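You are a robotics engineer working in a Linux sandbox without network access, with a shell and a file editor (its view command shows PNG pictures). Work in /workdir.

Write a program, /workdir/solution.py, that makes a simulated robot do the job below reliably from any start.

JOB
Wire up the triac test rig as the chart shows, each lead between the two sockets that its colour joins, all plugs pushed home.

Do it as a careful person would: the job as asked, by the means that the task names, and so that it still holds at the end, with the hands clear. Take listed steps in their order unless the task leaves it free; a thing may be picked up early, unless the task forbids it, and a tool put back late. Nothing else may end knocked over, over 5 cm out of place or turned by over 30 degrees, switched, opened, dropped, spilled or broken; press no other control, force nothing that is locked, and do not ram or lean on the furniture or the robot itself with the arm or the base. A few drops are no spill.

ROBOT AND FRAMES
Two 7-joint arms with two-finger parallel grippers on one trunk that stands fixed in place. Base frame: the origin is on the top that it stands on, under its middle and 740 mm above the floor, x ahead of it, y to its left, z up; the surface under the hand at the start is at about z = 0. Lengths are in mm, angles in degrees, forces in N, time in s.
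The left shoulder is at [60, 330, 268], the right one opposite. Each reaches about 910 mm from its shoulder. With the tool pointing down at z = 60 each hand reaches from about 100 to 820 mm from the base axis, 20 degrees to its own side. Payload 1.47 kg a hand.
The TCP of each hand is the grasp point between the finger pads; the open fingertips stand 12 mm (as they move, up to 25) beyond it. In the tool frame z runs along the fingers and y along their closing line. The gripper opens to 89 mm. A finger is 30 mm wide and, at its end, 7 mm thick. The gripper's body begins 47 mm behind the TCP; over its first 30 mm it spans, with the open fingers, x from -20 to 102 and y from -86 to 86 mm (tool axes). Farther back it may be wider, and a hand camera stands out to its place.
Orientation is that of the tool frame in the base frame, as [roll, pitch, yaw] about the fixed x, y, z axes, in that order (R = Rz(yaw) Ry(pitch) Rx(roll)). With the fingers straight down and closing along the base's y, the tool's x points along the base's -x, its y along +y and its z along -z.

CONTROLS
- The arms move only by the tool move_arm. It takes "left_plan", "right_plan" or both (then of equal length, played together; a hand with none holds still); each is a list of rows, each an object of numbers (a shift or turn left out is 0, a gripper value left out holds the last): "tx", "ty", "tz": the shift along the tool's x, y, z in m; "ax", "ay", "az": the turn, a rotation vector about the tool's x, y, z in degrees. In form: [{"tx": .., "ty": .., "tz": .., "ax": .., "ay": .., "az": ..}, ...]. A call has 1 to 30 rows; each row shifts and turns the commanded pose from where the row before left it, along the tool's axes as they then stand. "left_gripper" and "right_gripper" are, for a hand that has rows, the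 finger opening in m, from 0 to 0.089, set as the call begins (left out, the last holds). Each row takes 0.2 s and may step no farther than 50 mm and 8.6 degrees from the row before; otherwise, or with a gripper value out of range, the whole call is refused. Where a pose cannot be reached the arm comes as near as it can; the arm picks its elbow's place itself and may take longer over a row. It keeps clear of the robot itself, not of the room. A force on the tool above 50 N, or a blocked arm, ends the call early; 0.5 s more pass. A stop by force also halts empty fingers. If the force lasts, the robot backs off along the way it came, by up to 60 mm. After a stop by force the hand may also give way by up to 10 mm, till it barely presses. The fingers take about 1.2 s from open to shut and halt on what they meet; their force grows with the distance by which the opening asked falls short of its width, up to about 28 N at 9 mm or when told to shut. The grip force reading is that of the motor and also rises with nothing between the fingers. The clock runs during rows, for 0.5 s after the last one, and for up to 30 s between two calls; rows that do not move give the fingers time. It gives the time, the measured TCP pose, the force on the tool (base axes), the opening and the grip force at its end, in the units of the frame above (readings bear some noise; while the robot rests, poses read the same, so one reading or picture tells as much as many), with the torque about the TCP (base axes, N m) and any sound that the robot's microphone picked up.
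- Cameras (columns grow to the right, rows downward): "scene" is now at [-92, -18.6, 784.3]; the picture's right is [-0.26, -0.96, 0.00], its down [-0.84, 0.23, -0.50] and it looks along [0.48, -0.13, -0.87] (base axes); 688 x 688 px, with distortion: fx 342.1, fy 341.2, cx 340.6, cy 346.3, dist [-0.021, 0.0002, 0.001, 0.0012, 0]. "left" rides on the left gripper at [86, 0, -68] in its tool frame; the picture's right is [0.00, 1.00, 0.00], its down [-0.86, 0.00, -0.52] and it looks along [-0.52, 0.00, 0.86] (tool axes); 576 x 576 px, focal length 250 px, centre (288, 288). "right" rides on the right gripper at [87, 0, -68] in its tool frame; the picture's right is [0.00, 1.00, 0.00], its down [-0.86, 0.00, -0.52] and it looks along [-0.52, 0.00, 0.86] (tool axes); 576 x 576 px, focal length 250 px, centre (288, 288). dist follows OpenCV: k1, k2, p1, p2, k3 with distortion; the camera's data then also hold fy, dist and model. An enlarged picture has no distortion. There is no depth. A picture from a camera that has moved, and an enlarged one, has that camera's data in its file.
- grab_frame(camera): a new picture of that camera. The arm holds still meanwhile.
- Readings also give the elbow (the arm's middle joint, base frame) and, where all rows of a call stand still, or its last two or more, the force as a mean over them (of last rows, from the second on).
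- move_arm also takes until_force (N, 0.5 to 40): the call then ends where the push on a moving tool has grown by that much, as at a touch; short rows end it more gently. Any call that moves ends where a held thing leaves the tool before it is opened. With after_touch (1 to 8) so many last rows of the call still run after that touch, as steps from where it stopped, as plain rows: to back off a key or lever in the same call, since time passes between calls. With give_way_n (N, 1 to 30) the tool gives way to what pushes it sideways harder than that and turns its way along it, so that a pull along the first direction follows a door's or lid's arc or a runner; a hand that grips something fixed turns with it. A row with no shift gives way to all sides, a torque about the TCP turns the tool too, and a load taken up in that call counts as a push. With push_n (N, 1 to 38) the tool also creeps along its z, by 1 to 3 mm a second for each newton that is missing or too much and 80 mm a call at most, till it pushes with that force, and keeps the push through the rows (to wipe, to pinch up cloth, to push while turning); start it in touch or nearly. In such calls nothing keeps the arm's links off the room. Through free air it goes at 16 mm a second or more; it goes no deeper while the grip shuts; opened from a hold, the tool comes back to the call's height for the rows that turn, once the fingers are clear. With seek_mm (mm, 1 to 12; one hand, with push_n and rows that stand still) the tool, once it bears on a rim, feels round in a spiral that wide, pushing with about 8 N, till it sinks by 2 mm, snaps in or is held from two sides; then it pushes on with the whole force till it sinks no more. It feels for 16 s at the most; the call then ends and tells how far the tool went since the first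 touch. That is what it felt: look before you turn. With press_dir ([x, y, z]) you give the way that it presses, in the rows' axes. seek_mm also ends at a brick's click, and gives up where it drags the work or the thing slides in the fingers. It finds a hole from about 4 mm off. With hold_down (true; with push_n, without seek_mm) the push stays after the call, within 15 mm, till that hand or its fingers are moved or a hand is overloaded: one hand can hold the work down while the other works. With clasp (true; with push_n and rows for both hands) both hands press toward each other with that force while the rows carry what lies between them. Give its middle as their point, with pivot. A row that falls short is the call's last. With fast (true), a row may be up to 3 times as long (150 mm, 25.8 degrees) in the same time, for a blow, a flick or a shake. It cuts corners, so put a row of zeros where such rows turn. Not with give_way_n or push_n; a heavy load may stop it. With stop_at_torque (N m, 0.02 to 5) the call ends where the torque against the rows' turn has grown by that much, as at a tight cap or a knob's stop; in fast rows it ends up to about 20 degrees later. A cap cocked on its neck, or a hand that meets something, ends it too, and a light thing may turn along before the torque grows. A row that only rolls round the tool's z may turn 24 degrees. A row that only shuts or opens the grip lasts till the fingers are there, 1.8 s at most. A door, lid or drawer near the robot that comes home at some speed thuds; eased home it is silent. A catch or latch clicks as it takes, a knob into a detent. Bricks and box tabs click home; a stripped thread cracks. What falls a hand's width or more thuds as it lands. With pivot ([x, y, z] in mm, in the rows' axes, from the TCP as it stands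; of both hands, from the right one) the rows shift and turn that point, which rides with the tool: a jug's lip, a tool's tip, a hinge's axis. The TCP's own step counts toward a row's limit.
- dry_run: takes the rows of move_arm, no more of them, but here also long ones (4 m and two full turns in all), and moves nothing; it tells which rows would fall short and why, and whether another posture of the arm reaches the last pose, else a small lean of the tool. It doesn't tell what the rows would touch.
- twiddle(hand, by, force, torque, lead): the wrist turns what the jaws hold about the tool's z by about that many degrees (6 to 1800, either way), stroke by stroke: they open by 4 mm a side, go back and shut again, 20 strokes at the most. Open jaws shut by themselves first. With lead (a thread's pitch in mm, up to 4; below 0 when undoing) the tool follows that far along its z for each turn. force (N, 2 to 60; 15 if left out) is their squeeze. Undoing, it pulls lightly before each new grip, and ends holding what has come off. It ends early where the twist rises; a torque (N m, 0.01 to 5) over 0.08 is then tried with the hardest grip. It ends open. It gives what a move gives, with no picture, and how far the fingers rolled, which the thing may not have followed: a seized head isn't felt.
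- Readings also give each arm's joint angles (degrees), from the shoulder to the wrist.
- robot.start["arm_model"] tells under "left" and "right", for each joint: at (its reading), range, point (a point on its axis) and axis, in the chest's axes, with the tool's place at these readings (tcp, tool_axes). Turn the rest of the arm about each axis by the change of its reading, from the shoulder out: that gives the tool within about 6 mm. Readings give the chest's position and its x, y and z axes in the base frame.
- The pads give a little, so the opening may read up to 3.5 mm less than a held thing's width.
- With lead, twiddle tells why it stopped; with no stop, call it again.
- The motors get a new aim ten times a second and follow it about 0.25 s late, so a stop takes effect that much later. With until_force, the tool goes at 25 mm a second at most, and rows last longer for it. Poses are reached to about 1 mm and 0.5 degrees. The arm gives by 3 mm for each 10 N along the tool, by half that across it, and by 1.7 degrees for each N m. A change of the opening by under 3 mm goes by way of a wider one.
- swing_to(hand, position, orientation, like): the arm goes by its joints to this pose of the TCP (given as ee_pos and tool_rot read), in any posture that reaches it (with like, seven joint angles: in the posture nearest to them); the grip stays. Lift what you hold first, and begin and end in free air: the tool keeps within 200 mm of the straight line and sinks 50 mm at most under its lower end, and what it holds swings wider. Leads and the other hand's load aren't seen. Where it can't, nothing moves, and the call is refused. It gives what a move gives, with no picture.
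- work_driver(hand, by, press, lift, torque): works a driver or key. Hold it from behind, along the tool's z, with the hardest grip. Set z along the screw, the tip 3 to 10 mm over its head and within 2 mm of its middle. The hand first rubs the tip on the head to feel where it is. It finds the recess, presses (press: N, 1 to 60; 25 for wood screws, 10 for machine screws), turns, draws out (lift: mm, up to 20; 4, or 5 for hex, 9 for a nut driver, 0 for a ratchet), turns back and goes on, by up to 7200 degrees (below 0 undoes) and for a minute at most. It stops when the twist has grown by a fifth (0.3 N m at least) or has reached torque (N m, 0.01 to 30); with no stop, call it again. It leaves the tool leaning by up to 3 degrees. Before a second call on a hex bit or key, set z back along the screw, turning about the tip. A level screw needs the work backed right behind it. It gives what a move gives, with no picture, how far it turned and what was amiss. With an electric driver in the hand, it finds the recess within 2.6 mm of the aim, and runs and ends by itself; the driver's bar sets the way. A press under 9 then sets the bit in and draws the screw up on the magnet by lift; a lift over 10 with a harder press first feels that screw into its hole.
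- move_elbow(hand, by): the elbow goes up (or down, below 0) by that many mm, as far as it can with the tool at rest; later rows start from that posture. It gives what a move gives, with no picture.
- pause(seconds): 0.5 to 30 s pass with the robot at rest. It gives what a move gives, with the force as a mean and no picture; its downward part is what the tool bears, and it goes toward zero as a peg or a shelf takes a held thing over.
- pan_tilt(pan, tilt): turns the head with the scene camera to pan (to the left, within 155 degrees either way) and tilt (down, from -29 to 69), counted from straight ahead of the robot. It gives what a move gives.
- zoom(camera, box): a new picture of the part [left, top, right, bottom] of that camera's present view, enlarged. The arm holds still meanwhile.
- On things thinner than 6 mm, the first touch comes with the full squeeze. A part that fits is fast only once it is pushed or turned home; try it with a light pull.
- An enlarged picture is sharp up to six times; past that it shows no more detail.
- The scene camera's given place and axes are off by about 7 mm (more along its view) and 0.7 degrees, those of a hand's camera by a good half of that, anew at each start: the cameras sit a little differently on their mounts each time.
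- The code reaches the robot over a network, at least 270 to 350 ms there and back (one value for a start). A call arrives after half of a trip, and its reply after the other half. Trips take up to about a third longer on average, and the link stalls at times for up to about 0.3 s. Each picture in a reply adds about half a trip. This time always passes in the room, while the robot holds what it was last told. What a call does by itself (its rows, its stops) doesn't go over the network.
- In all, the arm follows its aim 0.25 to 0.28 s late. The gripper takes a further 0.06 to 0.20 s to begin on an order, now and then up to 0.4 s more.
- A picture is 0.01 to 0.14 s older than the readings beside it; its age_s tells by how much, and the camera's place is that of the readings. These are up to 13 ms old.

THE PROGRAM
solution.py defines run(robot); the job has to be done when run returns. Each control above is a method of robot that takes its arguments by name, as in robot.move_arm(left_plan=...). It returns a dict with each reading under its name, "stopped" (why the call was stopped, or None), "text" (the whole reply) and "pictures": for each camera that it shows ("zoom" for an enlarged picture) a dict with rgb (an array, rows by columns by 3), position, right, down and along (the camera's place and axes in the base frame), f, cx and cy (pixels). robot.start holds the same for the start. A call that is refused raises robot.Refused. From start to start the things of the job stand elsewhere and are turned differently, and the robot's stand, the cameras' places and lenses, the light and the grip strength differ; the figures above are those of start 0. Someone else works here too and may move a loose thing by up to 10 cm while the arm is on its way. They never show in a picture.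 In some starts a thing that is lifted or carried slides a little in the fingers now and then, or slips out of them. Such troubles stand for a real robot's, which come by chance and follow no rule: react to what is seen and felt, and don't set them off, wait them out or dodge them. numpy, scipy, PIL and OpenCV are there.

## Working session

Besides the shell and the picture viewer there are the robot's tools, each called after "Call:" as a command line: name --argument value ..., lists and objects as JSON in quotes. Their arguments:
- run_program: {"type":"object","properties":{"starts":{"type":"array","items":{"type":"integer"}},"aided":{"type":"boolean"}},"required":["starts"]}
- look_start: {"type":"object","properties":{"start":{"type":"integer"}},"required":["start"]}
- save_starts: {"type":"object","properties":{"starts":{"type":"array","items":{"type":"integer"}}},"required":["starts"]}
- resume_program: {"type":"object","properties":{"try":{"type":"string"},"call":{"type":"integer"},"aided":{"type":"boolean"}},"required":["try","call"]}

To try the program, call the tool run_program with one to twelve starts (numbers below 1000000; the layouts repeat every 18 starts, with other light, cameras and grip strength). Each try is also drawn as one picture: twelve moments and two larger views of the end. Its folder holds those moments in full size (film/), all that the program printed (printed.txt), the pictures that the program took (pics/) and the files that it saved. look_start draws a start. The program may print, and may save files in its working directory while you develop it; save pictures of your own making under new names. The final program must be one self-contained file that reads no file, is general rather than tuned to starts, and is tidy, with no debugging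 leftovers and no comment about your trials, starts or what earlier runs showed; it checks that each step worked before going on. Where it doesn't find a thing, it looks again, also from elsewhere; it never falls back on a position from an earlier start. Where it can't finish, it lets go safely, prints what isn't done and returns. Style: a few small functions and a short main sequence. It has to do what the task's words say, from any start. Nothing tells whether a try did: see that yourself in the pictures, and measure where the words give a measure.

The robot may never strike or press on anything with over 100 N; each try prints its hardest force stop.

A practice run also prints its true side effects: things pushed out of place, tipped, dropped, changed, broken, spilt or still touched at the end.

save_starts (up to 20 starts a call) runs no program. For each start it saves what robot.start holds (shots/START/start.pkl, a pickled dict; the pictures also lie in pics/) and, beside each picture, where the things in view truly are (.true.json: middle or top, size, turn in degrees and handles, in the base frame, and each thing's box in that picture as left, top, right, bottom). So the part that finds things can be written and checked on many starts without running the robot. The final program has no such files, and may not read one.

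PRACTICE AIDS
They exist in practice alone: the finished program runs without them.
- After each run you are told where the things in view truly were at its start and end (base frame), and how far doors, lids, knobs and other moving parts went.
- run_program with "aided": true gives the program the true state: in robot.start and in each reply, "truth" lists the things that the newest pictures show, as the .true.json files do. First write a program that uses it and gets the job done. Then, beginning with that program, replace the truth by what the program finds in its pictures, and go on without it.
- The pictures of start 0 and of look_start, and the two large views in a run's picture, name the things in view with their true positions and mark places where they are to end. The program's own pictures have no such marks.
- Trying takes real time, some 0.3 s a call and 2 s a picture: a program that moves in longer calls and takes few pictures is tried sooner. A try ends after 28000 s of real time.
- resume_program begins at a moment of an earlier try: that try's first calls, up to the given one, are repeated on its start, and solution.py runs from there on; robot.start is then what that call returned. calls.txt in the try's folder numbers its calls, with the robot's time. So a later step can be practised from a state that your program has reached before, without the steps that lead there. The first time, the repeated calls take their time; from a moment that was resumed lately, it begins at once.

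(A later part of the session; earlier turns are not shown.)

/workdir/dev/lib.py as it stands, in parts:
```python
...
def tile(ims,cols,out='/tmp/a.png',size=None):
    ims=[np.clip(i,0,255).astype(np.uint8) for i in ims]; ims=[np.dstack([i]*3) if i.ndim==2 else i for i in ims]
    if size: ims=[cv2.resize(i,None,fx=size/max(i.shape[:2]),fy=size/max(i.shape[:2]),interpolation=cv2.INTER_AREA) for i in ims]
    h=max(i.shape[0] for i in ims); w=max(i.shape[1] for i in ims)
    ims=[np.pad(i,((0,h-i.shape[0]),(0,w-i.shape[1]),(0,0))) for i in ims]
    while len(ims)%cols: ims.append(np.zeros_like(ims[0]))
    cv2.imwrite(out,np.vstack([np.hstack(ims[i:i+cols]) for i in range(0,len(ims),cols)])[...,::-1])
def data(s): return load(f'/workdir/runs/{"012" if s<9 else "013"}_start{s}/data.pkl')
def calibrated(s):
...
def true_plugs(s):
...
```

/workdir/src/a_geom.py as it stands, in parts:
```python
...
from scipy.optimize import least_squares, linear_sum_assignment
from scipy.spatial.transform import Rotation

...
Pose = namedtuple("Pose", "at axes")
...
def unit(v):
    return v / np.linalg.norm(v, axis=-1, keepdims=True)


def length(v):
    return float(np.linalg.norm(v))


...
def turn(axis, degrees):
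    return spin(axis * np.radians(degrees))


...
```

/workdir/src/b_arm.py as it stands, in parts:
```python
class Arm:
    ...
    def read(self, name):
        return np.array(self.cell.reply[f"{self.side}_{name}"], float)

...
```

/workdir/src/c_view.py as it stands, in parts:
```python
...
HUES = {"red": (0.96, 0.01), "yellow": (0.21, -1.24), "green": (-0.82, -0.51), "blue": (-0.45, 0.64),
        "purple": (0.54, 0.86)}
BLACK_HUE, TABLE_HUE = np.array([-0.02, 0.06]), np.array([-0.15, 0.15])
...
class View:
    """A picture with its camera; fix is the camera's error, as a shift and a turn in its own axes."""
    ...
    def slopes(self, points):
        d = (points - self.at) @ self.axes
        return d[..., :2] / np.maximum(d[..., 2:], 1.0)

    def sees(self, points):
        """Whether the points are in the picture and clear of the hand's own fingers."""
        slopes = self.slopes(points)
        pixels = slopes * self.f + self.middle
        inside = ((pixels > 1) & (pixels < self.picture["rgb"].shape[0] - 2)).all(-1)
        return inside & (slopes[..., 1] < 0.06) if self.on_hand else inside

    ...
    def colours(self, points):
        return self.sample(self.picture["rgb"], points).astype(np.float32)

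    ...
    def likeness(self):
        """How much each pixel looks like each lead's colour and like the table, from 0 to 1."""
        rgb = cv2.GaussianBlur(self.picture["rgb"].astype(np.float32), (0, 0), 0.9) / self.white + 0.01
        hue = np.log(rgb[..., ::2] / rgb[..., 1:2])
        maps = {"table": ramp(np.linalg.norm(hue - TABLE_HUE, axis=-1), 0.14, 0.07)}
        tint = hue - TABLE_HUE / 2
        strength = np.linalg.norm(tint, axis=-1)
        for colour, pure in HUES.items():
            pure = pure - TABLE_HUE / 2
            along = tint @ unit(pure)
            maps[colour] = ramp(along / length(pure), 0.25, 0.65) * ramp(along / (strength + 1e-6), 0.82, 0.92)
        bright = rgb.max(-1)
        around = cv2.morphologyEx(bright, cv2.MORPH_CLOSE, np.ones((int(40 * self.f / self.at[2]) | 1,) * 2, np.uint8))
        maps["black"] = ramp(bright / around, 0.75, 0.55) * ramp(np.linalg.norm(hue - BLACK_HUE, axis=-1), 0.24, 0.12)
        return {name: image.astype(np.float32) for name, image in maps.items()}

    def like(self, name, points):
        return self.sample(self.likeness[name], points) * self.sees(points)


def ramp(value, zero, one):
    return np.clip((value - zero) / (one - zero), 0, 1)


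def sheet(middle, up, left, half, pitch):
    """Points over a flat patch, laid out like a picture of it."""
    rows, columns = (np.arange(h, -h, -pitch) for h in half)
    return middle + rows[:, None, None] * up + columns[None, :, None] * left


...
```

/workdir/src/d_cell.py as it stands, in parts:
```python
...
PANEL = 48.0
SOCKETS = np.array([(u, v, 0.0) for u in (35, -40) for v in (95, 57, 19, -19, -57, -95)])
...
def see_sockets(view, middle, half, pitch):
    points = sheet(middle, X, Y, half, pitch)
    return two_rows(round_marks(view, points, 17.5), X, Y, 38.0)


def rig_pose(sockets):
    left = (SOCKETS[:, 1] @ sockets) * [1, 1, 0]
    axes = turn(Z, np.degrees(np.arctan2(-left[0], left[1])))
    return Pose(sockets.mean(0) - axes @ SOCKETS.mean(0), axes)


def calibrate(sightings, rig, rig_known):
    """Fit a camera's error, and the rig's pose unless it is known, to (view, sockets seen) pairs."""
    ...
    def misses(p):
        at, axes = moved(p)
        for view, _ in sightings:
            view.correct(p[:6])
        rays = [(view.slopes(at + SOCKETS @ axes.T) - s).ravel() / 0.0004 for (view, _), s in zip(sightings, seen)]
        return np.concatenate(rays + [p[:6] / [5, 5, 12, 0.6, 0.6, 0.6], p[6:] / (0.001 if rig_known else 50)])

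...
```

View /tmp/a.png

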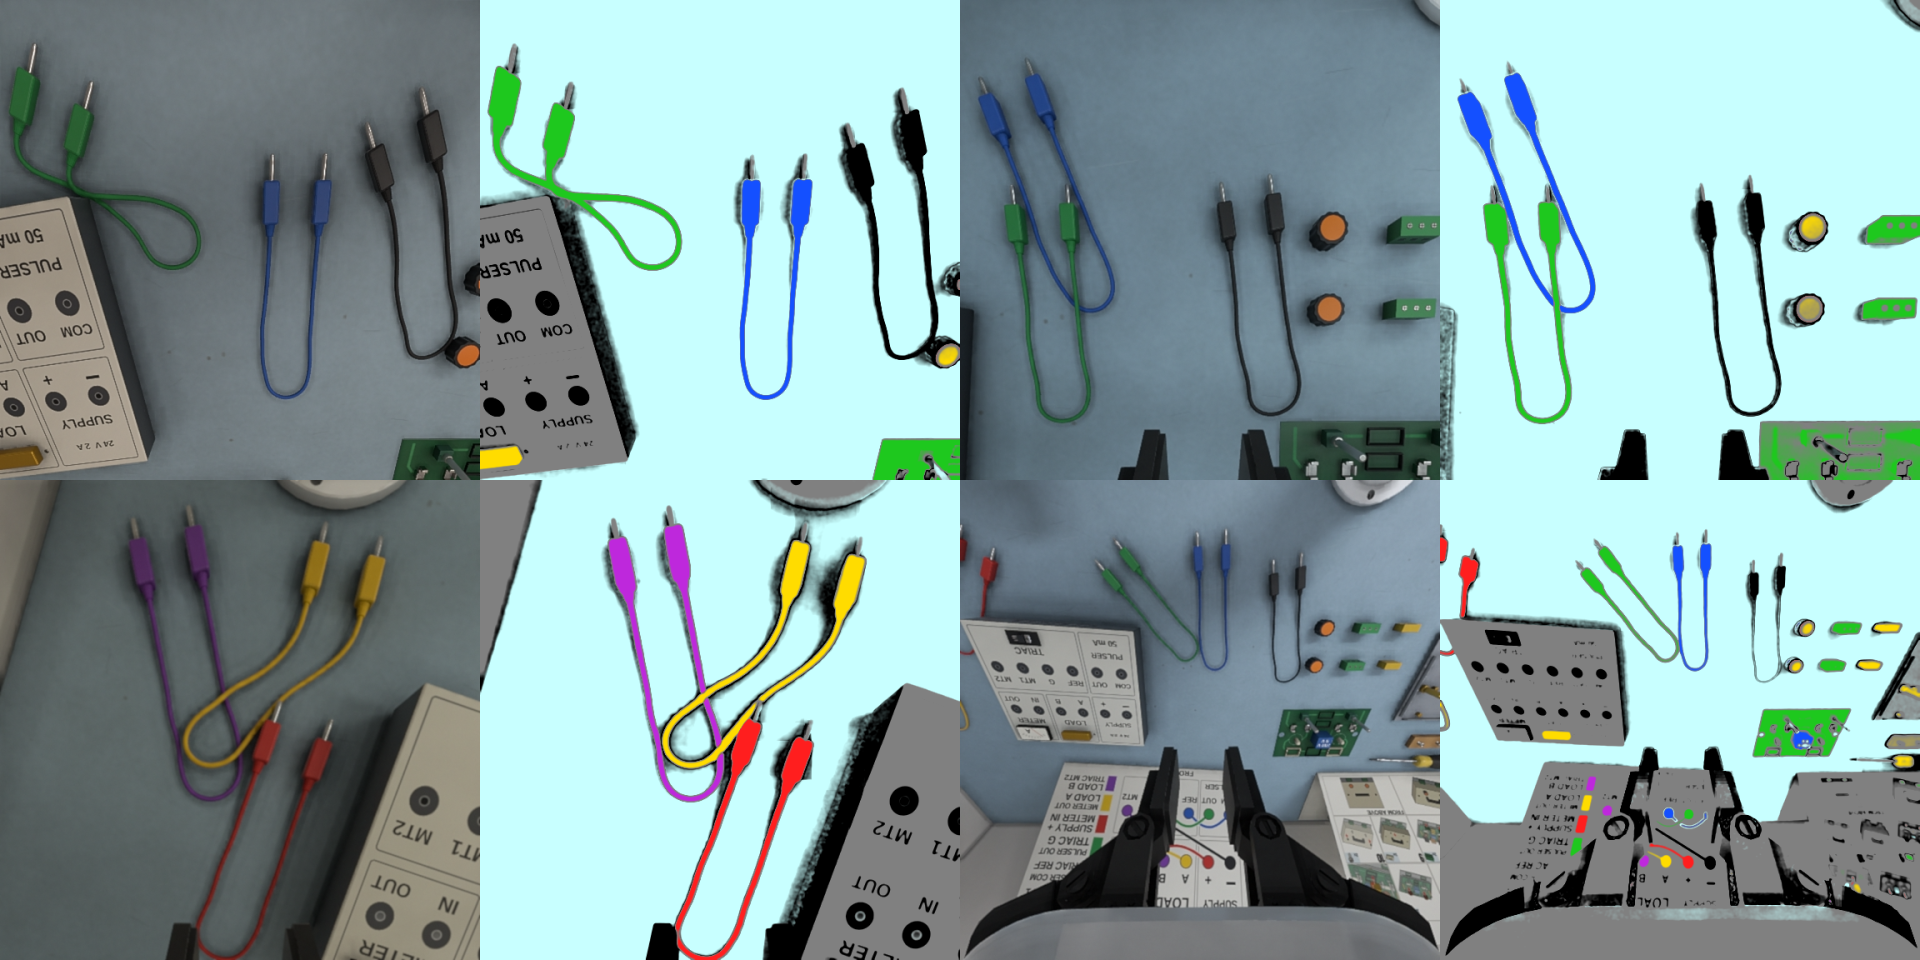

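```bash
cd /workdir; cat > src/e_plug.py <<'E'


# ---------------------------------------------------------------- plugs

# A plug's pose: the middle of its body, x along the pin, y level.
BODY = np.array([14.0, 6.0, 6.0])
TIP = 30.0
PLUG_PARTS = [(np.zeros(3), BODY), (-18 * X, np.array([4, 3.0, 3.0])), (-25 * X, np.array([4, 1.7, 1.7]))]


def plug_pose(p):
    """From x, y, z, heading, dip and roll."""
    return Pose(np.array(p[:3], float), turn(Z, p[3]) @ turn(Y, p[4]) @ turn(X, p[5]))


def plug_template(heading):
    """Weights that answer to a plug's body with its cable behind it and nothing in front or beside it."""
    along, across = np.moveaxis((sheet(np.zeros(3), X, Y, (33, 33), 1.5) @ turn(Z, heading))[..., :2], -1, 0)
    across = np.abs(across)
    zones = [(1.0, (np.abs(along) < 13) & (across < 5)), (0.25, (np.abs(along + 21) < 6) & (across < 2.2)),
             (-0.4, (np.abs(along) < 14) & (np.abs(across - 12) < 2.5)), (-0.4, (np.abs(along - 22) < 4) & (across < 6)),
             (-0.3, (np.abs(along + 24) < 4) & (np.abs(across - 8) < 2.5))]
    return sum(weight * zone / zone.sum() for weight, zone in zones).astype(np.float32)


HEADINGS = np.arange(0, 360, 12)
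TEMPLATES = [plug_template(heading) for heading in HEADINGS]


def plug_spots(view, colour, spot, half):
    """Places and headings, at the height of a plug on the table, where the view shows something like a plug."""
    points = sheet(spot * [1, 1, 0] + 6 * Z, X, Y, (half, half), 1.5)
    image = view.like(colour, points).astype(np.float32)
    scores = np.array([cv2.filter2D(image, -1, t, borderType=cv2.BORDER_CONSTANT) for t in TEMPLATES])
    best = scores.max(0)
    peaks = np.argwhere((best > 0.72) & (best == ndimage.maximum_filter(best, 11)))
    peaks = sorted(peaks.tolist(), key=lambda peak: -best[tuple(peak)])[:8]
    return [(points[r, c], HEADINGS[scores[:, r, c].argmax()]) for r, c in peaks]


def outside(plug, origin, rays):
    """How far each ray passes from the plug; below zero it hits it."""
    d = rays @ plug.axes
    j, k = [1, 2, 0], [2, 0, 1]
    width = np.hypot(d[:, j], d[:, k]) + 1e-9
    nearest = 1e3
    for middle, half in PLUG_PARTS:
        o = (origin - plug.at) @ plug.axes - middle
        miss = np.abs(o[j] * d[:, k] - o[k] * d[:, j]) - half[j] * np.abs(d[:, k]) - half[k] * np.abs(d[:, j])
        nearest = np.minimum(nearest, (miss / width).max(1))
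    return nearest


class Outline:
    """What some views show of one colour round a place, and how well a plug's outline matches it."""

    def __init__(self, views, colour, at):
        self.sights = []
        for view in views:
            ray = unit(at - view.at)
            side = unit(np.cross(ray, view.axes[:, 1]))
            points = sheet(at, side, np.cross(ray, side), (32, 32), 1.0)
            hidden = np.max([view.like(other, points) for other in HUES if other != colour], 0) > 0.5
            used = view.sees(points) & ~hidden & (np.linalg.norm(points - at, axis=-1) < 32)
            self.sights.append((view.at, unit(points[used] - view.at), view.like(colour, points)[used]))

    def misses(self, p, soft):
        plug = plug_pose(p)
        return np.concatenate([expit(-outside(plug, origin, rays) / soft) - seen for origin, rays, seen in self.sights])

    def fit(self, p, free):
        """Adjust the numbers of p that free lists."""
        p = np.array(p, float)

        def misses(values, soft):
            p[free] = values
            return self.misses(p, soft)

        for soft in (1.2, 0.5):
            p[free] = least_squares(misses, p[free] + 0.0, args=(soft,), x_scale=np.array([1, 1, 1, 3, 3, 9])[free],
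                                    max_nfev=12, ftol=1e-3).x
        return p

    def match(self, p):
        """In the worst view: the colour's share inside the outline less its share just outside."""
        shares = []
        for origin, rays, seen in self.sights:
            gap = outside(plug_pose(p), origin, rays)
            inner, rim = gap < -0.7, (gap > 1.2) & (gap < 4)
            shares.append(seen[inner].sum() / max(inner.sum(), 200) - seen[rim].sum() / max(rim.sum(), 1))
        return min(shares)


def measure_plug(views, colour, at, heading):
    """Fit a plug to two views, from where the first one shows it. Gives its six numbers and the match."""
    ray = (views[0].at - at) / (views[0].at - at)[2]
    places = [at + ray * height for height in range(0, 90, 4)]
    inner = sheet(np.zeros(3), turn(Z, heading) @ X, turn(Z, heading) @ Y, (13, 5), 2.0)
    at = max(places, key=lambda place: views[1].like(colour, place + inner).mean() - place[2] / 500)
    outline = Outline(views, colour, at)
    p = outline.fit([*at, heading, 0, 0], [0, 1, 2, 3, 4])
    return p, outline
E
sed -i 's/^from scipy.spatial.transform import Rotation/from scipy.spatial.transform import Rotation\nfrom scipy.special import expit/' src/a_geom.py
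python - <<'E'
s=open('/workdir/src/c_view.py').read()
s=s.replace('''        maps["black"] = ramp(bright / around, 0.75, 0.55) * ramp(np.linalg.norm(hue - BLACK_HUE, axis=-1), 0.24, 0.12)
''','''        neutral = np.linalg.norm(hue - BLACK_HUE, axis=-1)
        maps["black"] = ramp(bright / around + neutral, 0.76, 0.6) * ramp(neutral, 0.3, 0.2)
''')
open('/workdir/src/c_view.py','w').write(s)
E
cat > dev/t_plug.py <<'E'
exec(open('/workdir/dev/lib.py').read())
E={}
for s in eval(sys.argv[1]):
    D,V,rig,fx=calibrated(s); T=true_plugs(s)
    for side,spot,cols in(('left',np.array([280,120,0.]),('black','blue','green','yellow')),('right',np.array([280,-380,0.]),('red','yellow','purple','black'))):
        vs=[V[side+'z0'],V[side+'z1']]
        for c in cols:
            t0=time.time(); got=[]
            for at,h in plug_spots(vs[0],c,spot,260):
                p,o=measure_plug(vs,c,at,h); m=o.match(p); P=plug_pose(p)
                if not all(v.sees(P.at+np.array([[-25,0,0],[25,0,0]])@P.axes.T).all() for v in vs): continue
                t=[t for t in T if t[0]==c and length(t[1]-P.at)<14]
                if t:
                    _,tc,d,tilt=t[0]; e=P.at+4*P.axes[:,0]-tc; got.append(tuple(tc))
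                    r=[e@d,e@np.cross(Z,d),e[2],(p[3]-np.degrees(np.arctan2(d[1],d[0]))+180)%360-180,p[4],m]; E.setdefault(c,[]).append(r)
                    if abs(r[0])>1.5 or abs(r[2])>2 or abs(r[3])>4 or abs(r[4])>4 or m<.75: print(s,c,tc,np.round(r,2).tolist(),tilt)
                elif c=='purple' and m>.7: E.setdefault(c,[]).append([0,0,p[2]-6,0,p[4],m])
                elif m>.5: print(s,c,'FALSE',p,round(m,2))
            for t in T:
                if t[0]==c and tuple(t[1]) not in got and all(v.sees(t[1]+np.outer([-32,25],t[2])).all() for v in vs): print(s,'MISSED',t[:2])
np.set_printoptions(precision=2)
for c,e in E.items(): print(c,len(e),np.mean(e,0),np.std(e,0))
E
time python dev/t_plug.py "range(18)"
```

```text
0 black FALSE [330.7 266.   -6.2 126.4  50.4   0. ] 0.58
0 blue [205.  19.   6.] [2.99, -1.65, -0.55, -1.23, 2.36, 0.95] 90
0 blue [205. -19.   6.] [4.23, -1.93, 0.26, 0.08, 4.95, 0.94] 90
0 green [307.  12.   6.] [2.7, 3.16, -2.69, 1.23, 11.23, 0.94] 88
0 green [308.  50.   6.] [1.02, 2.76, -3.31, 0.91, 11.51, 0.95] 90
0 red [ 193. -276.    6.] [-4.47, -2.63, -3.72, -3.27, 3.48, 0.97] 90
0 red [ 194. -314.    6.] [-2.24, -2.65, -3.71, -1.48, -7.26, 0.98] 90
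0 yellow [ 258. -430.    6.] [2.29, 1.2, -3.73, -1.09, 1.73, 0.94] 90
0 yellow [ 251. -392.    6.] [0.32, 0.43, -3.95, -1.54, 1.72, 0.96] 90
0 black FALSE [ 257.  -399.9   -2.2  190.9   12.8    0. ] 0.64
0 black FALSE [ 353.7 -253.4   44.4  213.6  -67.3    0. ] 0.79
1 black [259. 209.   6.] [-0.27, 0.16, -0.64, 1.03, -6.08, 0.88] 90
1 black FALSE [276.7  22.7  15.9 177.9  -2.6   0. ] 0.57
1 blue [362.  77.   6.] [0.5, 0.13, -2.52, 1.53, 15.23, 0.95] 90
1 blue [359. 115.   6.] [-0.33, -0.06, -0.83, -0.06, 14.56, 0.98] 90
1 green [174. -42.   6.] [3.97, 1.18, -1.71, 1.06, 2.88, 0.94] 90
1 red [ 260. -254.    6.] [-0.87, -0.96, -1.91, -1.89, 4.49, 0.97] 90
1 yellow [ 153. -292.    6.] [0.08, -2.98, -2.98, -1.33, 1.47, 0.94] 90
1 yellow [ 167. -327.    6.] [0.62, -2.32, -2.32, -0.58, -2.24, 0.93] 90
1 black FALSE [ 346.4 -230.1   56.7  165.5   29.1    0. ] 0.63
1 black FALSE [ 160.8 -294.2    0.3  214.5  -18.1    0. ] 0.63
1 black FALSE [ 320.7 -188.7   41.4  224.5  -59.2    0. ] 0.65
2 black [179. 143.   6.] [-0.06, 1.47, -2.59, 0.38, 1.07, 0.91] 90
2 black FALSE [362.1  31.   27.7 183.   12.    0. ] 0.58
2 black FALSE [326.1  26.7  12.2  -4.   -6.2   0. ] 0.56
2 blue [314. 167.   6.] [0.66, -0.78, -0.86, -0.86, 4.34, 0.98] 90
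2 green [201.  22.   6.] [-0.85, 1.18, -3.31, 0.19, -1.4, 0.96] 90
2 green [198.  60.   6.] [-0.56, 1.05, -2.93, 0.15, -5.46, 0.97] 90
2 yellow [ 207. -342.    6.] [-0.25, 0.77, -0.41, 0.31, -7.99, 0.97] 90
2 black FALSE [ 213.  -352.8   -5.1  196.8   -3.     0. ] 0.72
2 black FALSE [ 321.8 -181.5   42.1  231.9  -57.6    0. ] 0.58
2 black FALSE [ 335.3 -223.5   59.1  167.9   26.5    0. ] 0.56
3 black [169. 254.   6.] [0.12, 0.1, -2.36, -2.19, 5.8, 0.93] 90
3 black FALSE [227.8   5.1  14.  182.5 -13.2   0. ] 0.54
3 black FALSE [327.3  24.6  31.  187.8   1.7   0. ] 0.58
3 black FALSE [339.   25.3  28.6 189.7   7.2   0. ] 0.58
3 black FALSE [256.1  11.4  21.3 183.8 -11.4   0. ] 0.56
3 blue [207. 181.   6.] [0.08, -1.32, -1.77, 0.92, -5.57, 0.98] 90
3 blue [207. 143.   6.] [-0.46, -1.07, -0.87, 0.7, -9.63, 0.99] 90
3 green [164.   9.   6.] [-0.59, 0.56, -1.85, 5.24, 8.98, 0.91] 90
3 green [164.   9.   6.] [-10.9, 0.53, -2.1, 179.83, 2.48, 0.81] 90
3 red [ 363. -307.    6.] [-1.47, -0.51, -0.45, -0.4, 15.0, 0.96] 90
3 yellow [ 289. -364.    6.] [-0.86, 0.02, -1.94, 0.74, 6.5, 0.97] 90
3 black FALSE [ 260.1 -231.    27.2  187.    -5.6    0. ] 0.53
3 black FALSE [ 361.5 -272.2   -5.8  175.2  -13.1    0. ] 0.56
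4 black [246. 178.   6.] [-0.01, 0.82, -3.33, 1.56, -0.53, 0.95] 90
4 black [252. 140.   6.] [-0.15, 0.51, -2.25, 1.38, -3.42, 0.95] 90
4 blue [175. -38.   6.] [-0.22, 2.03, -3.49, -0.69, -4.53, 0.93] 90
4 blue [163.  -2.   6.] [0.83, 1.7, -3.54, -0.49, -6.93, 0.95] 90
4 green [253. -25.   6.] [-1.18, 2.02, -3.63, 1.54, 2.28, 0.94] 90
4 green [253.  17.   6.] [-0.46, 1.27, -2.97, 0.97, 3.35, 0.96] 88
4 red [ 199. -299.    6.] [0.97, 0.2, -2.05, -0.43, 1.93, 0.93] 90
4 yellow [ 272. -432.    6.] [0.02, 0.46, -1.31, 0.11, 4.4, 0.95] 88
4 yellow [ 254. -399.    6.] [0.16, 0.14, -1.94, 0.42, 4.99, 0.94] 90
5 blue [155. -21.   6.] [-0.48, 1.47, -2.55, 1.94, 3.44, 0.94] 90
5 blue [164.  16.   6.] [-0.54, 1.38, -2.47, 1.53, 3.01, 0.95] 90
5 green [371.  44.   6.] [-1.01, 2.13, -3.5, 3.28, 10.25, 0.93] 90
5 red [ 186. -255.    6.] [0.41, -0.4, -2.08, -1.67, 3.77, 0.96] 90
5 black FALSE [ 301.8 -284.3   36.5  181.2   -6.4    0. ] 0.51
5 black FALSE [ 345.1 -250.9   45.8  249.2  -57.1    0. ] 0.89
6 black [182. 171.   6.] [0.31, 0.9, -3.23, -1.19, -0.37, 0.88] 90
6 black [199. 205.   6.] [-1.0, 1.07, -2.55, -0.7, -0.14, 0.88] 90
6 black FALSE [300.2  14.   10.2 179.9   1.5   0. ] 0.53
6 blue [314. 192.   6.] [-1.52, -0.21, -3.15, -2.43, 10.23, 0.96] 90
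6 blue [323. 155.   6.] [-0.72, 0.2, -0.71, -1.13, 8.16, 0.95] 90
6 green [167.  61.   6.] [0.72, -0.1, -2.17, -0.75, -3.64, 0.96] 90
6 green [175.  24.   6.] [0.88, 0.4, -2.64, -0.5, -1.48, 0.95] 90
6 red [ 208. -234.    6.] [-0.06, -0.81, -2.55, -0.52, 1.35, 0.96] 91
6 red [ 216. -271.    6.] [-0.48, -0.37, -2.42, -0.16, -0.85, 0.96] 90
6 purple [ 279. -398.    6.] [-0.58, 0.21, -2.48, 0.06, 1.27, 0.96] 90
6 black FALSE [ 289.  -223.9   34.4  175.8   -6.7    0. ] 0.54
6 black FALSE [ 334.8 -196.9   44.9  247.2  -64.5    0. ] 0.82
6 black FALSE [ 343.9 -246.4   84.7  164.2   28.2    0. ] 0.51
7 black [182. 258.   6.] [3.52, 1.17, -1.05, 1.92, 0.15, 0.87] 90
7 black FALSE [306.2   9.6  25.6 185.4  -1.3   0. ] 0.52
7 black FALSE [339.   15.5  34.6 366.2  -6.5   0. ] 0.54
7 blue [207. 128.   6.] [-0.94, 1.15, -1.3, 1.61, -9.69, 1.0] 90
7 blue [209. 166.   6.] [0.19, 0.86, -1.77, 2.1, -7.97, 0.98] 90
7 green [184.  -1.   6.] [-2.77, 1.86, -4.3, 2.07, 0.62, 0.96] 90
7 green [199.  34.   6.] [-3.04, 1.49, -3.87, 2.09, 1.21, 0.95] 90
7 red [ 240. -251.    6.] [1.72, -0.19, -0.78, -0.01, 4.37, 0.95] 90
7 black FALSE [ 336.3 -233.6   38.9  185.2    8.1    0. ] 0.57
7 black FALSE [ 340.5 -256.   112.1  176.6   33.3    0. ] 0.65
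7 black FALSE [ 188.2 -330.1   -4.4  184.6   -1.6    0. ] 0.67
8 black [195. 266.   6.] [3.31, 1.5, -0.42, -2.44, 8.15, 0.89] 90
8 black [202. 229.   6.] [1.98, 1.46, -0.51, -1.78, 6.95, 0.93] 90
8 black FALSE [282.3  21.8  17.4 177.9  -1.3   0. ] 0.62
8 green [197.  -8.   6.] [-1.54, 1.88, -1.23, 1.54, 1.03, 0.96] 90
8 yellow [ 295. -362.    6.] [-0.9, -0.32, -0.95, 1.68, 5.56, 0.97] 90
8 yellow [ 305. -325.    6.] [0.32, -0.16, -0.8, 1.57, 5.83, 0.97] 90
8 black FALSE [ 313.2 -334.3    1.5  176.4   25.8    0. ] 0.62
8 black FALSE [ 310.1 -190.1   41.7  230.8  -59.5    0. ] 0.6
8 black FALSE [ 298.1 -227.3   50.1   -4.9   -3.9    0. ] 0.52
8 black FALSE [ 338.9 -232.9   58.7   -8.4  -12.9    0. ] 0.52
9 green [281. -42.   6.] [-3.03, 1.64, -3.38, 2.6, 4.13, 0.96] 90
9 green [277.  -5.   6.] [-2.2, 0.54, -3.4, 2.04, 4.05, 0.96] 90
9 red [ 175. -328.    6.] [1.23, 0.99, -0.71, 1.07, -5.52, 0.96] 90
9 red [ 158. -362.    6.] [0.02, 1.11, -0.24, 0.55, -4.59, 0.95] 90
9 black FALSE [ 244.  -421.5    2.2  195.9   13.5    0. ] 0.55
10 black FALSE [261.   25.8  18.1 177.4  -6.8   0. ] 0.66
10 black [295. 237.   6.] [1.0, -1.08, -3.07, 0.98, -2.66, 0.94] 90
10 black [314. 270.   6.] [0.98, -1.25, -3.17, -2.84, 6.65, 0.94] 90
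10 black FALSE [342.8  29.1  31.9 178.9   6.8   0. ] 0.55
10 black FALSE [286.5  28.1  26.4 357.6   1.3   0. ] 0.58
10 black FALSE [324.4  28.2  28.  178.5   1.2   0. ] 0.54
10 green [247. 121.   6.] [-0.73, -0.73, -2.01, 0.51, -0.41, 0.96] 90
10 green [257.  85.   6.] [-0.93, 0.19, -2.1, 0.84, -0.69, 0.95] 90
10 red [ 355. -305.    6.] [-1.55, -0.68, -1.84, 0.55, 17.26, 0.95] 90
10 red [ 343. -269.    6.] [-0.75, -0.58, 2.08, 0.35, -1.65, 0.94] 90
10 black FALSE [ 299.8 -185.1   42.   230.1  -58.2    0. ] 0.66
10 black FALSE [ 239.1 -206.8   17.2  145.9   21.     0. ] 0.54
11 black [146.  74.   6.] [0.98, 1.14, -2.56, -1.64, -6.08, 0.94] 90
11 black FALSE [260.1  13.6  20.3 176.8  -6.8   0. ] 0.63
11 black FALSE [336.8  15.2  29.8 359.1  -5.6   0. ] 0.57
11 blue [293. 171.   6.] [0.4, -0.04, -1.69, -0.52, 5.07, 0.98] 90
11 green [188. -18.   6.] [-0.36, 1.19, -2.09, 1.8, 3.22, 0.97] 90
11 green [181.  19.   6.] [0.77, 0.84, -2.58, 0.2, -1.39, 0.94] 90
11 red [ 164. -219.    6.] [1.59, 0.67, -2.12, 0.96, -4.27, 0.96] 90
11 yellow [ 191. -325.    6.] [0.37, 1.64, -2.01, 0.45, 0.85, 0.93] 90
11 black FALSE [ 211.5 -298.1   -3.1  160.8    7.1    0. ] 0.64
11 black FALSE [ 302.1 -235.4   51.1  178.8   -1.     0. ] 0.54
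11 black FALSE [ 301.2 -197.4   40.1  226.   -60.6    0. ] 0.65
12 black [209. 182.   6.] [-0.93, 1.05, -0.11, 1.1, 4.28, 0.87] 90
12 black FALSE [238.2  12.   17.6 179.7 -10.3   0. ] 0.66
12 black [214. 220.   6.] [-1.09, 1.35, -0.87, 0.1, 5.56, 0.89] 90
12 black FALSE [371.2  22.9  35.8 185.5  13.5   0. ] 0.64
12 black FALSE [293.8  17.4  27.7 181.2  -3.9   0. ] 0.57
12 blue [145.  74.   6.] [-0.42, -0.18, -1.9, 0.04, -8.68, 0.96] 90
12 blue [137. 111.   6.] [-0.61, -0.47, -1.3, 0.81, -4.15, 0.95] 90
12 green [222.  54.   6.] [-1.07, -0.02, -1.45, -0.18, -6.38, 0.97] 90
12 green [214.  91.   6.] [-0.69, -0.2, -0.19, 0.7, -10.22, 0.97] 90
12 yellow [ 154. -274.    6.] [-0.36, -0.58, -2.09, -0.73, -2.01, 0.93] 90
12 black FALSE [ 245.7 -223.    13.8  182.1  -12.     0. ] 0.58
12 black FALSE [ 160.7 -279.7   -3.   196.6   -8.1    0. ] 0.66
12 black FALSE [ 309.4 -230.2   44.9  181.4   -0.4    0. ] 0.59
12 black FALSE [ 324.4 -230.1   45.6  180.2    4.8    0. ] 0.59
12 black FALSE [ 348.5 -239.3   79.4  174.5   28.4    0. ] 0.62
13 black [362. 203.   6.] [0.71, -0.23, -1.87, -2.77, 11.08, 0.9] 90
13 black [373. 239.   6.] [1.03, -0.72, -2.22, -3.9, 11.6, 0.86] 90
13 black FALSE [262.5  24.4  20.  181.1  -7.6   0. ] 0.54
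13 black FALSE [389.  -32.5  44.9 -59.9  52.3   0. ] 0.95
13 black FALSE [313.   -0.1  39.2 136.3 -58.5   0. ] 0.64
13 blue [292. 171.   6.] [0.41, -0.93, -1.83, -0.96, 5.11, 0.98] 90
13 green [189.  24.   6.] [-0.28, 1.06, -3.39, 1.04, 1.9, 0.96] 90
13 green [191.  62.   6.] [0.37, 0.75, -2.96, 0.57, 0.63, 0.96] 90
13 red [ 162. -208.    6.] [2.22, -0.17, -0.07, -1.2, 2.13, 0.96] 90
13 red [ 179. -243.    6.] [2.0, -1.18, -1.2, -0.42, 2.18, 0.96] 90
13 yellow [ 237. -341.    6.] [0.42, 0.11, -0.56, 0.08, -6.23, 0.96] 90
13 black FALSE [ 234.7 -311.9    3.4  210.7   -7.4    0. ] 0.65
13 black FALSE [ 318.7 -183.5   40.7  228.3  -57.7    0. ] 0.67
13 black FALSE [ 337.  -235.9   93.7  174.    27.8    0. ] 0.62
14 black [196. 221.   6.] [-0.07, -0.01, -4.17, 0.04, 0.28, 0.96] 90
14 black [185. 185.   6.] [0.41, 0.62, -3.86, 0.4, -0.97, 0.97] 90
14 black FALSE [318.3  24.7   6.4 183.6   3.7   0. ] 0.52
14 black FALSE [354.6  28.6  22.7 181.1   8.8   0. ] 0.5
14 black FALSE [378.1  28.   22.8 356.4   1.6   0. ] 0.55
14 blue [158.  25.   6.] [0.89, 0.41, -2.4, 0.32, -4.03, 0.97] 90
14 blue [139.  58.   6.] [0.97, 0.18, -2.32, 0.22, -2.84, 0.95] 90
14 green [261.  55.   6.] [0.12, 1.72, -3.44, 0.89, 3.57, 0.97] 90
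14 green [261.  93.   6.] [-0.06, 1.18, -2.94, -0.01, 2.52, 0.98] 90
14 red [ 335. -295.    6.] [-0.72, 0.41, -2.95, -0.43, 8.81, 0.95] 90
14 red [ 343. -258.    6.] [-1.0, -0.35, -3.81, -1.94, 8.99, 0.95] 90
14 yellow [ 200. -377.    6.] [0.59, 1.38, -3.22, -0.26, -4.86, 0.95] 90
14 yellow [ 200. -339.    6.] [1.01, 1.01, -2.71, 0.06, -6.68, 0.96] 90
14 black FALSE [ 203.6 -347.3   -2.4  188.3   -1.     0. ] 0.65
15 black [317.  50.   6.] [-1.43, -0.58, -3.1, 2.25, 8.16, 0.9] 90
15 black [322.  88.   6.] [-1.63, 0.28, -3.15, 2.36, 10.13, 0.97] 90
15 blue [212.  20.   6.] [-2.66, 1.93, -2.83, 1.09, -0.7, 0.98] 90
15 blue [217.  58.   6.] [-1.79, 1.98, -1.87, 1.21, -2.83, 0.96] 90
15 green FALSE [273.4 232.6  14.7 271.7 -25.7   0. ] 0.7
15 red [ 163. -363.    6.] [1.93, 0.05, -0.81, -0.72, 2.58, 0.95] 90
15 black FALSE [ 316.9 -349.9   47.   257.7  -56.9    0. ] 0.67
16 black [194. 154.   6.] [-1.56, 0.71, -1.66, 0.47, 3.07, 0.94] 90
16 black [201. 192.   6.] [-0.72, 1.49, -1.88, 0.7, 4.87, 0.94] 90
16 black FALSE [302.   15.8  20.9 181.7   0.7   0. ] 0.64
16 black FALSE [336.5  24.   43.6 359.8  -3.7   0. ] 0.61
16 green [364.  47.   6.] [-2.36, -0.48, 1.63, -0.18, -3.4, 0.92] 90
16 green [362.  84.   6.] [-1.95, -1.29, 2.46, 0.66, -1.36, 0.92] 90
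16 yellow [ 379. -351.    6.] [-1.81, -0.31, 1.9, -0.32, -3.85, 0.92] 90
16 yellow [ 371. -314.    6.] [-1.67, 0.07, -2.03, 1.5, 21.61, 0.95] 90
16 black FALSE [ 376.6 -322.1    3.6   -0.8   21.6    0. ] 0.68
17 black FALSE [268.3  15.7  20.1 179.7  -5.7   0. ] 0.59
17 black FALSE [315.2 -10.8  40.5 130.7 -58.6   0. ] 0.65
17 green [259.  60.   6.] [-0.0, 0.51, -2.54, 0.27, 0.77, 0.97] 90
17 yellow [ 181. -307.    6.] [0.49, 0.65, -2.58, 0.2, -7.75, 0.98] 90
17 purple [ 303. -412.    6.] [-1.39, 0.32, -1.5, 1.9, 6.85, 0.97] 90
17 black FALSE [ 185.4 -316.4  -10.   197.    -5.5    0. ] 0.68
17 black FALSE [ 310.3 -195.    41.1  228.9  -60.2    0. ] 0.63
blue 30 [-0.04  0.16 -1.43  0.26  0.32  0.96] [1.31 1.12 1.23 1.03 6.44 0.02]
green 33 [-0.84  0.94 -2.26  6.5   1.29  0.95] [ 2.29  0.98  1.42 30.67  4.65  0.03]
red 28 [-0.1  -0.32 -1.25 -0.33  2.37  0.96] [1.43 0.84 1.4  1.02 5.25 0.01]
yellow 36 [-0.12  0.28 -1.48  0.15  0.76  0.95] [0.79 0.98 1.17 0.85 5.17 0.02]
purple 32 [-0.06  0.02 -1.65  0.06  1.28  0.96] [0.26 0.07 1.03 0.33 3.03 0.01]
black 34 [ 0.14  0.66 -1.95  0.12  1.88  0.91] [1.23 0.73 1.01 1.6  4.63 0.03]
real	3m38.825s
user	3m38.703s
sys	0m0.896s
```

```bash
cd /workdir; cat > dev/t_cal2.py <<'E'
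exec(open('/workdir/dev/lib.py').read())
np.set_printoptions(precision=2)
for s in (0,9,7):
    D=data(s); hv=View(D['head'][0],on_hand=False)
    hs=see_sockets(hv,np.array([380.,-160,PANEL]),(220,320),1.0); rig=rig_pose(hs)
    S=[(v,see_sockets(v,rig.at,(110,150),.5)) for v in (View(D['cal%d'%k][0]) for k in range(3))]
    seen=[v.slopes(x) for v,x in S]
    fix,rig,rms=calibrate(S,rig,False); print(s,fix,rig.at,rms)
    for k,((v,_),x) in enumerate(zip(S,seen)):
        r=(v.slopes(rig.at+SOCKETS@rig.axes.T)-x)*1000; p,rep=D['cal%d'%k]
        R=Rotation.from_euler('xyz',rep['left_tool_rot'],True).as_matrix()
        print('  ',r.mean(0),r.std(0),p['age_s'],(p['position']-rep['left_ee_pos'])@R,np.array(p['along'])@R*100,np.array(p['right'])@R*100)
E
python dev/t_cal2.py; cat runs/012_start0/calls.txt | sed -n 5,20p | cut -c1-150
```

```text
0 [ 0.56 -1.04 13.44 -0.27 -0.94  2.29] [ 380.73 -153.09   48.  ] 1.4555069430653846
   [-0.16  0.15] [0.34 0.24] 0.045 [ 86.3   -0.27 -66.5 ] [-51.53  -0.08  85.7 ] [ -0.07 100.     0.05]
   [ 0.04 -0.1 ] [1.13 0.61] 0.035 [ 86.19  -0.7  -66.38] [-51.63  -0.08  85.64] [ -0.1  100.     0.04]
   [-0.01 -0.04] [0.22 0.33] 0.036 [ 86.46  -0.53 -66.73] [-51.6    0.13  85.66] [ -0.05 100.    -0.19]
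9 [-1.08 -1.45 -5.52 -0.72  0.73 -0.64] [ 363.17 -187.14   48.  ] 0.7453972419349427
   [0.07 0.08] [0.16 0.2 ] 0.085 [ 86.32   0.22 -66.45] [-51.58  -0.03  85.67] [ -0.05 100.     0.01]
   [-0.05 -0.09] [0.38 0.33] 0.105 [ 85.51   0.38 -66.4 ] [-51.59   0.07  85.66] [  0.11 100.    -0.02]
   [0.01 0.02] [0.19 0.39] 0.103 [ 86.13  -0.74 -66.12] [-51.77   0.16  85.56] [ -0.03 100.    -0.2 ]
7 [ 1.37  6.7  -2.99 -0.22  0.5  -0.65] [ 396.78 -105.59   48.  ] 0.6226443996264687
   [0.07 0.03] [0.16 0.14] 0.024 [ 87.79  -0.61 -65.46] [-51.67  -0.    85.61] [ -0.05 100.    -0.03]
   [-0.03 -0.02] [0.36 0.23] 0.029 [ 87.61  -0.59 -65.46] [-51.65   0.11  85.63] [ -0.07 100.    -0.17]
   [-0.   -0.03] [0.21 0.31] 0.038 [ 88.08  -0.71 -65.67] [-51.8    0.05  85.53] [ -0.07 100.    -0.09]
5 7.1 s grab_frame
6 9.6 s swing_to
7 10.7 s move_arm
8 11.0 s zoom
9 12.8 s swing_to
10 13.9 s move_arm
11 14.2 s zoom
12 17.3 s swing_to
13 18.4 s move_arm
14 18.7 s zoom
15 22.0 s swing_to
16 23.1 s move_arm
17 23.4 s grab_frame
18 23.9 s zoom
19 26.1 s swing_to
20 27.2 s move_arm
```

```bash
cd /workdir; sed -i 's|ravel() / 0.0004 for|ravel() / 0.001 for|' src/d_cell.py; python - <<'E'
s=open('/workdir/src/e_plug.py').read()
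s=s[:s.index('class Outline')]+'''class Outline:
    """What some views show of one colour round a place, to be matched by a plug's outline."""

    def __init__(self, views, colour, plug):
        self.sights = []
        for view in views:
            ray = unit(plug.at - view.at)
            side = unit(np.cross(ray, view.axes[:, 1]))
            points = sheet(plug.at, side, np.cross(ray, side), (36, 36), 0.8)
            rays = unit(points - view.at)
            hidden = np.max([view.like(other, points) for other in HUES if other != colour], 0) > 0.5
            near = outside(plug, view.at, rays.reshape(-1, 3)).reshape(hidden.shape) < 8
            used = view.sees(points) & ~hidden & near
            self.sights.append((view.at, rays[used], view.like(colour, points)[used]))

    def misses(self, p, soft=0.4):
        """p holds x, y, z, heading, dip, and how far the colour spreads beyond the true edge."""
        plug = plug_pose(p)
        return np.concatenate([expit((p[5] - outside(plug, origin, rays)) / soft) - seen
                               for origin, rays, seen in self.sights] + [[(p[5] - 0.5) * 3]])

    def fit(self, p, free, soft=0.4):
        """p with those numbers adjusted that free lists."""
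        def filled(values):
            return np.array([values[free.index(k)] if k in free else p[k] for k in range(6)], float)

        fit = least_squares(lambda values: self.misses(filled(values), soft), np.array(p, float)[free],
                            x_scale=np.array([1, 1, 1, 3, 3, 0.3])[free], max_nfev=10, ftol=2e-3)
        return filled(fit.x)

    def match(self, p):
        """In the worst view: the colour's share inside the outline less its share just outside."""
        shares = []
        for origin, rays, seen in self.sights:
            gap = outside(plug_pose(p), origin, rays) - p[5]
            inner, rim = gap < -0.7, (gap > 1) & (gap < 4)
            shares.append(seen[inner].sum() / max(inner.sum(), 420) - seen[rim].sum() / max(rim.sum(), 1))
        return min(shares)


def measure_plug(views, colour, at, heading):
    """Fit a plug to two views, from where the first one shows it. Gives its numbers and the outline."""
    ray = (views[0].at - at) / (views[0].at - at)[2]
    places = [at + ray * height for height in range(0, 90, 3)]
    inner = sheet(np.zeros(3), turn(Z, heading) @ X, turn(Z, heading) @ Y, (13, 5), 2.0)
    at = max(places, key=lambda place: views[1].like(colour, place + inner).mean() - place[2] / 500)
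    p = [*at, heading, 0, 0.5]
    outline = Outline(views, colour, plug_pose(p))
    p = outline.fit(outline.fit(p, [0, 1, 2, 3], 1.0), [0, 1, 2, 3, 4, 5])
    return p, outline
'''
s=s.replace('''    """From x, y, z, heading, dip and roll."""
    return Pose(np.array(p[:3], float), turn(Z, p[3]) @ turn(Y, p[4]) @ turn(X, p[5]))''','''    """From x, y, z, heading and dip."""
    return Pose(np.array(p[:3], float), turn(Z, p[3]) @ turn(Y, p[4]))''')
open('/workdir/src/e_plug.py','w').write(s)
E
cat > dev/t_plug2.py <<'E'
exec(open('/workdir/dev/lib.py').read())
ims=[]
for s,side,c in((1,'left','blue'),(13,'left','black'),(10,'right','red'),(4,'left','green')):
    D,V,rig,fx=calibrated(s); vs=[V[side+'z0'],V[side+'z1']]
    _,tc,d,_=[t for t in true_plugs(s) if t[0]==c][1]
    t0=time.time(); p,o=measure_plug(vs,c,tc-4*d,np.degrees(np.arctan2(d[1],d[0]))); print(p,tc-4*d,time.time()-t0)
    for v in vs:
        ray=unit(p[:3]-v.at); sd=unit(np.cross(ray,v.axes[:,1])); P=sheet(p[:3],np.cross(ray,sd),-sd,(36,20),1/8)
        g=outside(plug_pose(p),v.at,unit(P-v.at).reshape(-1,3)).reshape(P.shape[:2])
        for im in(v.colours(P)*1.5,np.dstack([v.like(c,P)*200]*3)):
            im[np.abs(g)<.08]=(255,0,255); ims.append(im)
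tile(ims,8,size=440)
E
python dev/t_plug2.py
```

```text
[ 365.6   78.1    5.  -174.1   15.    -0.1] [366.   77.3   6. ] 0.6019597053527832
[366.4 202.3   1.3 159.7  12.3   0.8] [365.8 201.8   6. ] 0.5230326652526855
[ 360.  -303.1    4.5 -161.7   17.6    0.1] [ 358.8 -303.8    6. ] 0.571760892868042
[ 258.1  -25.8    4.4 -177.6   -2.4   -0.6] [257.  -24.8   6. ] 0.441486120223999
```

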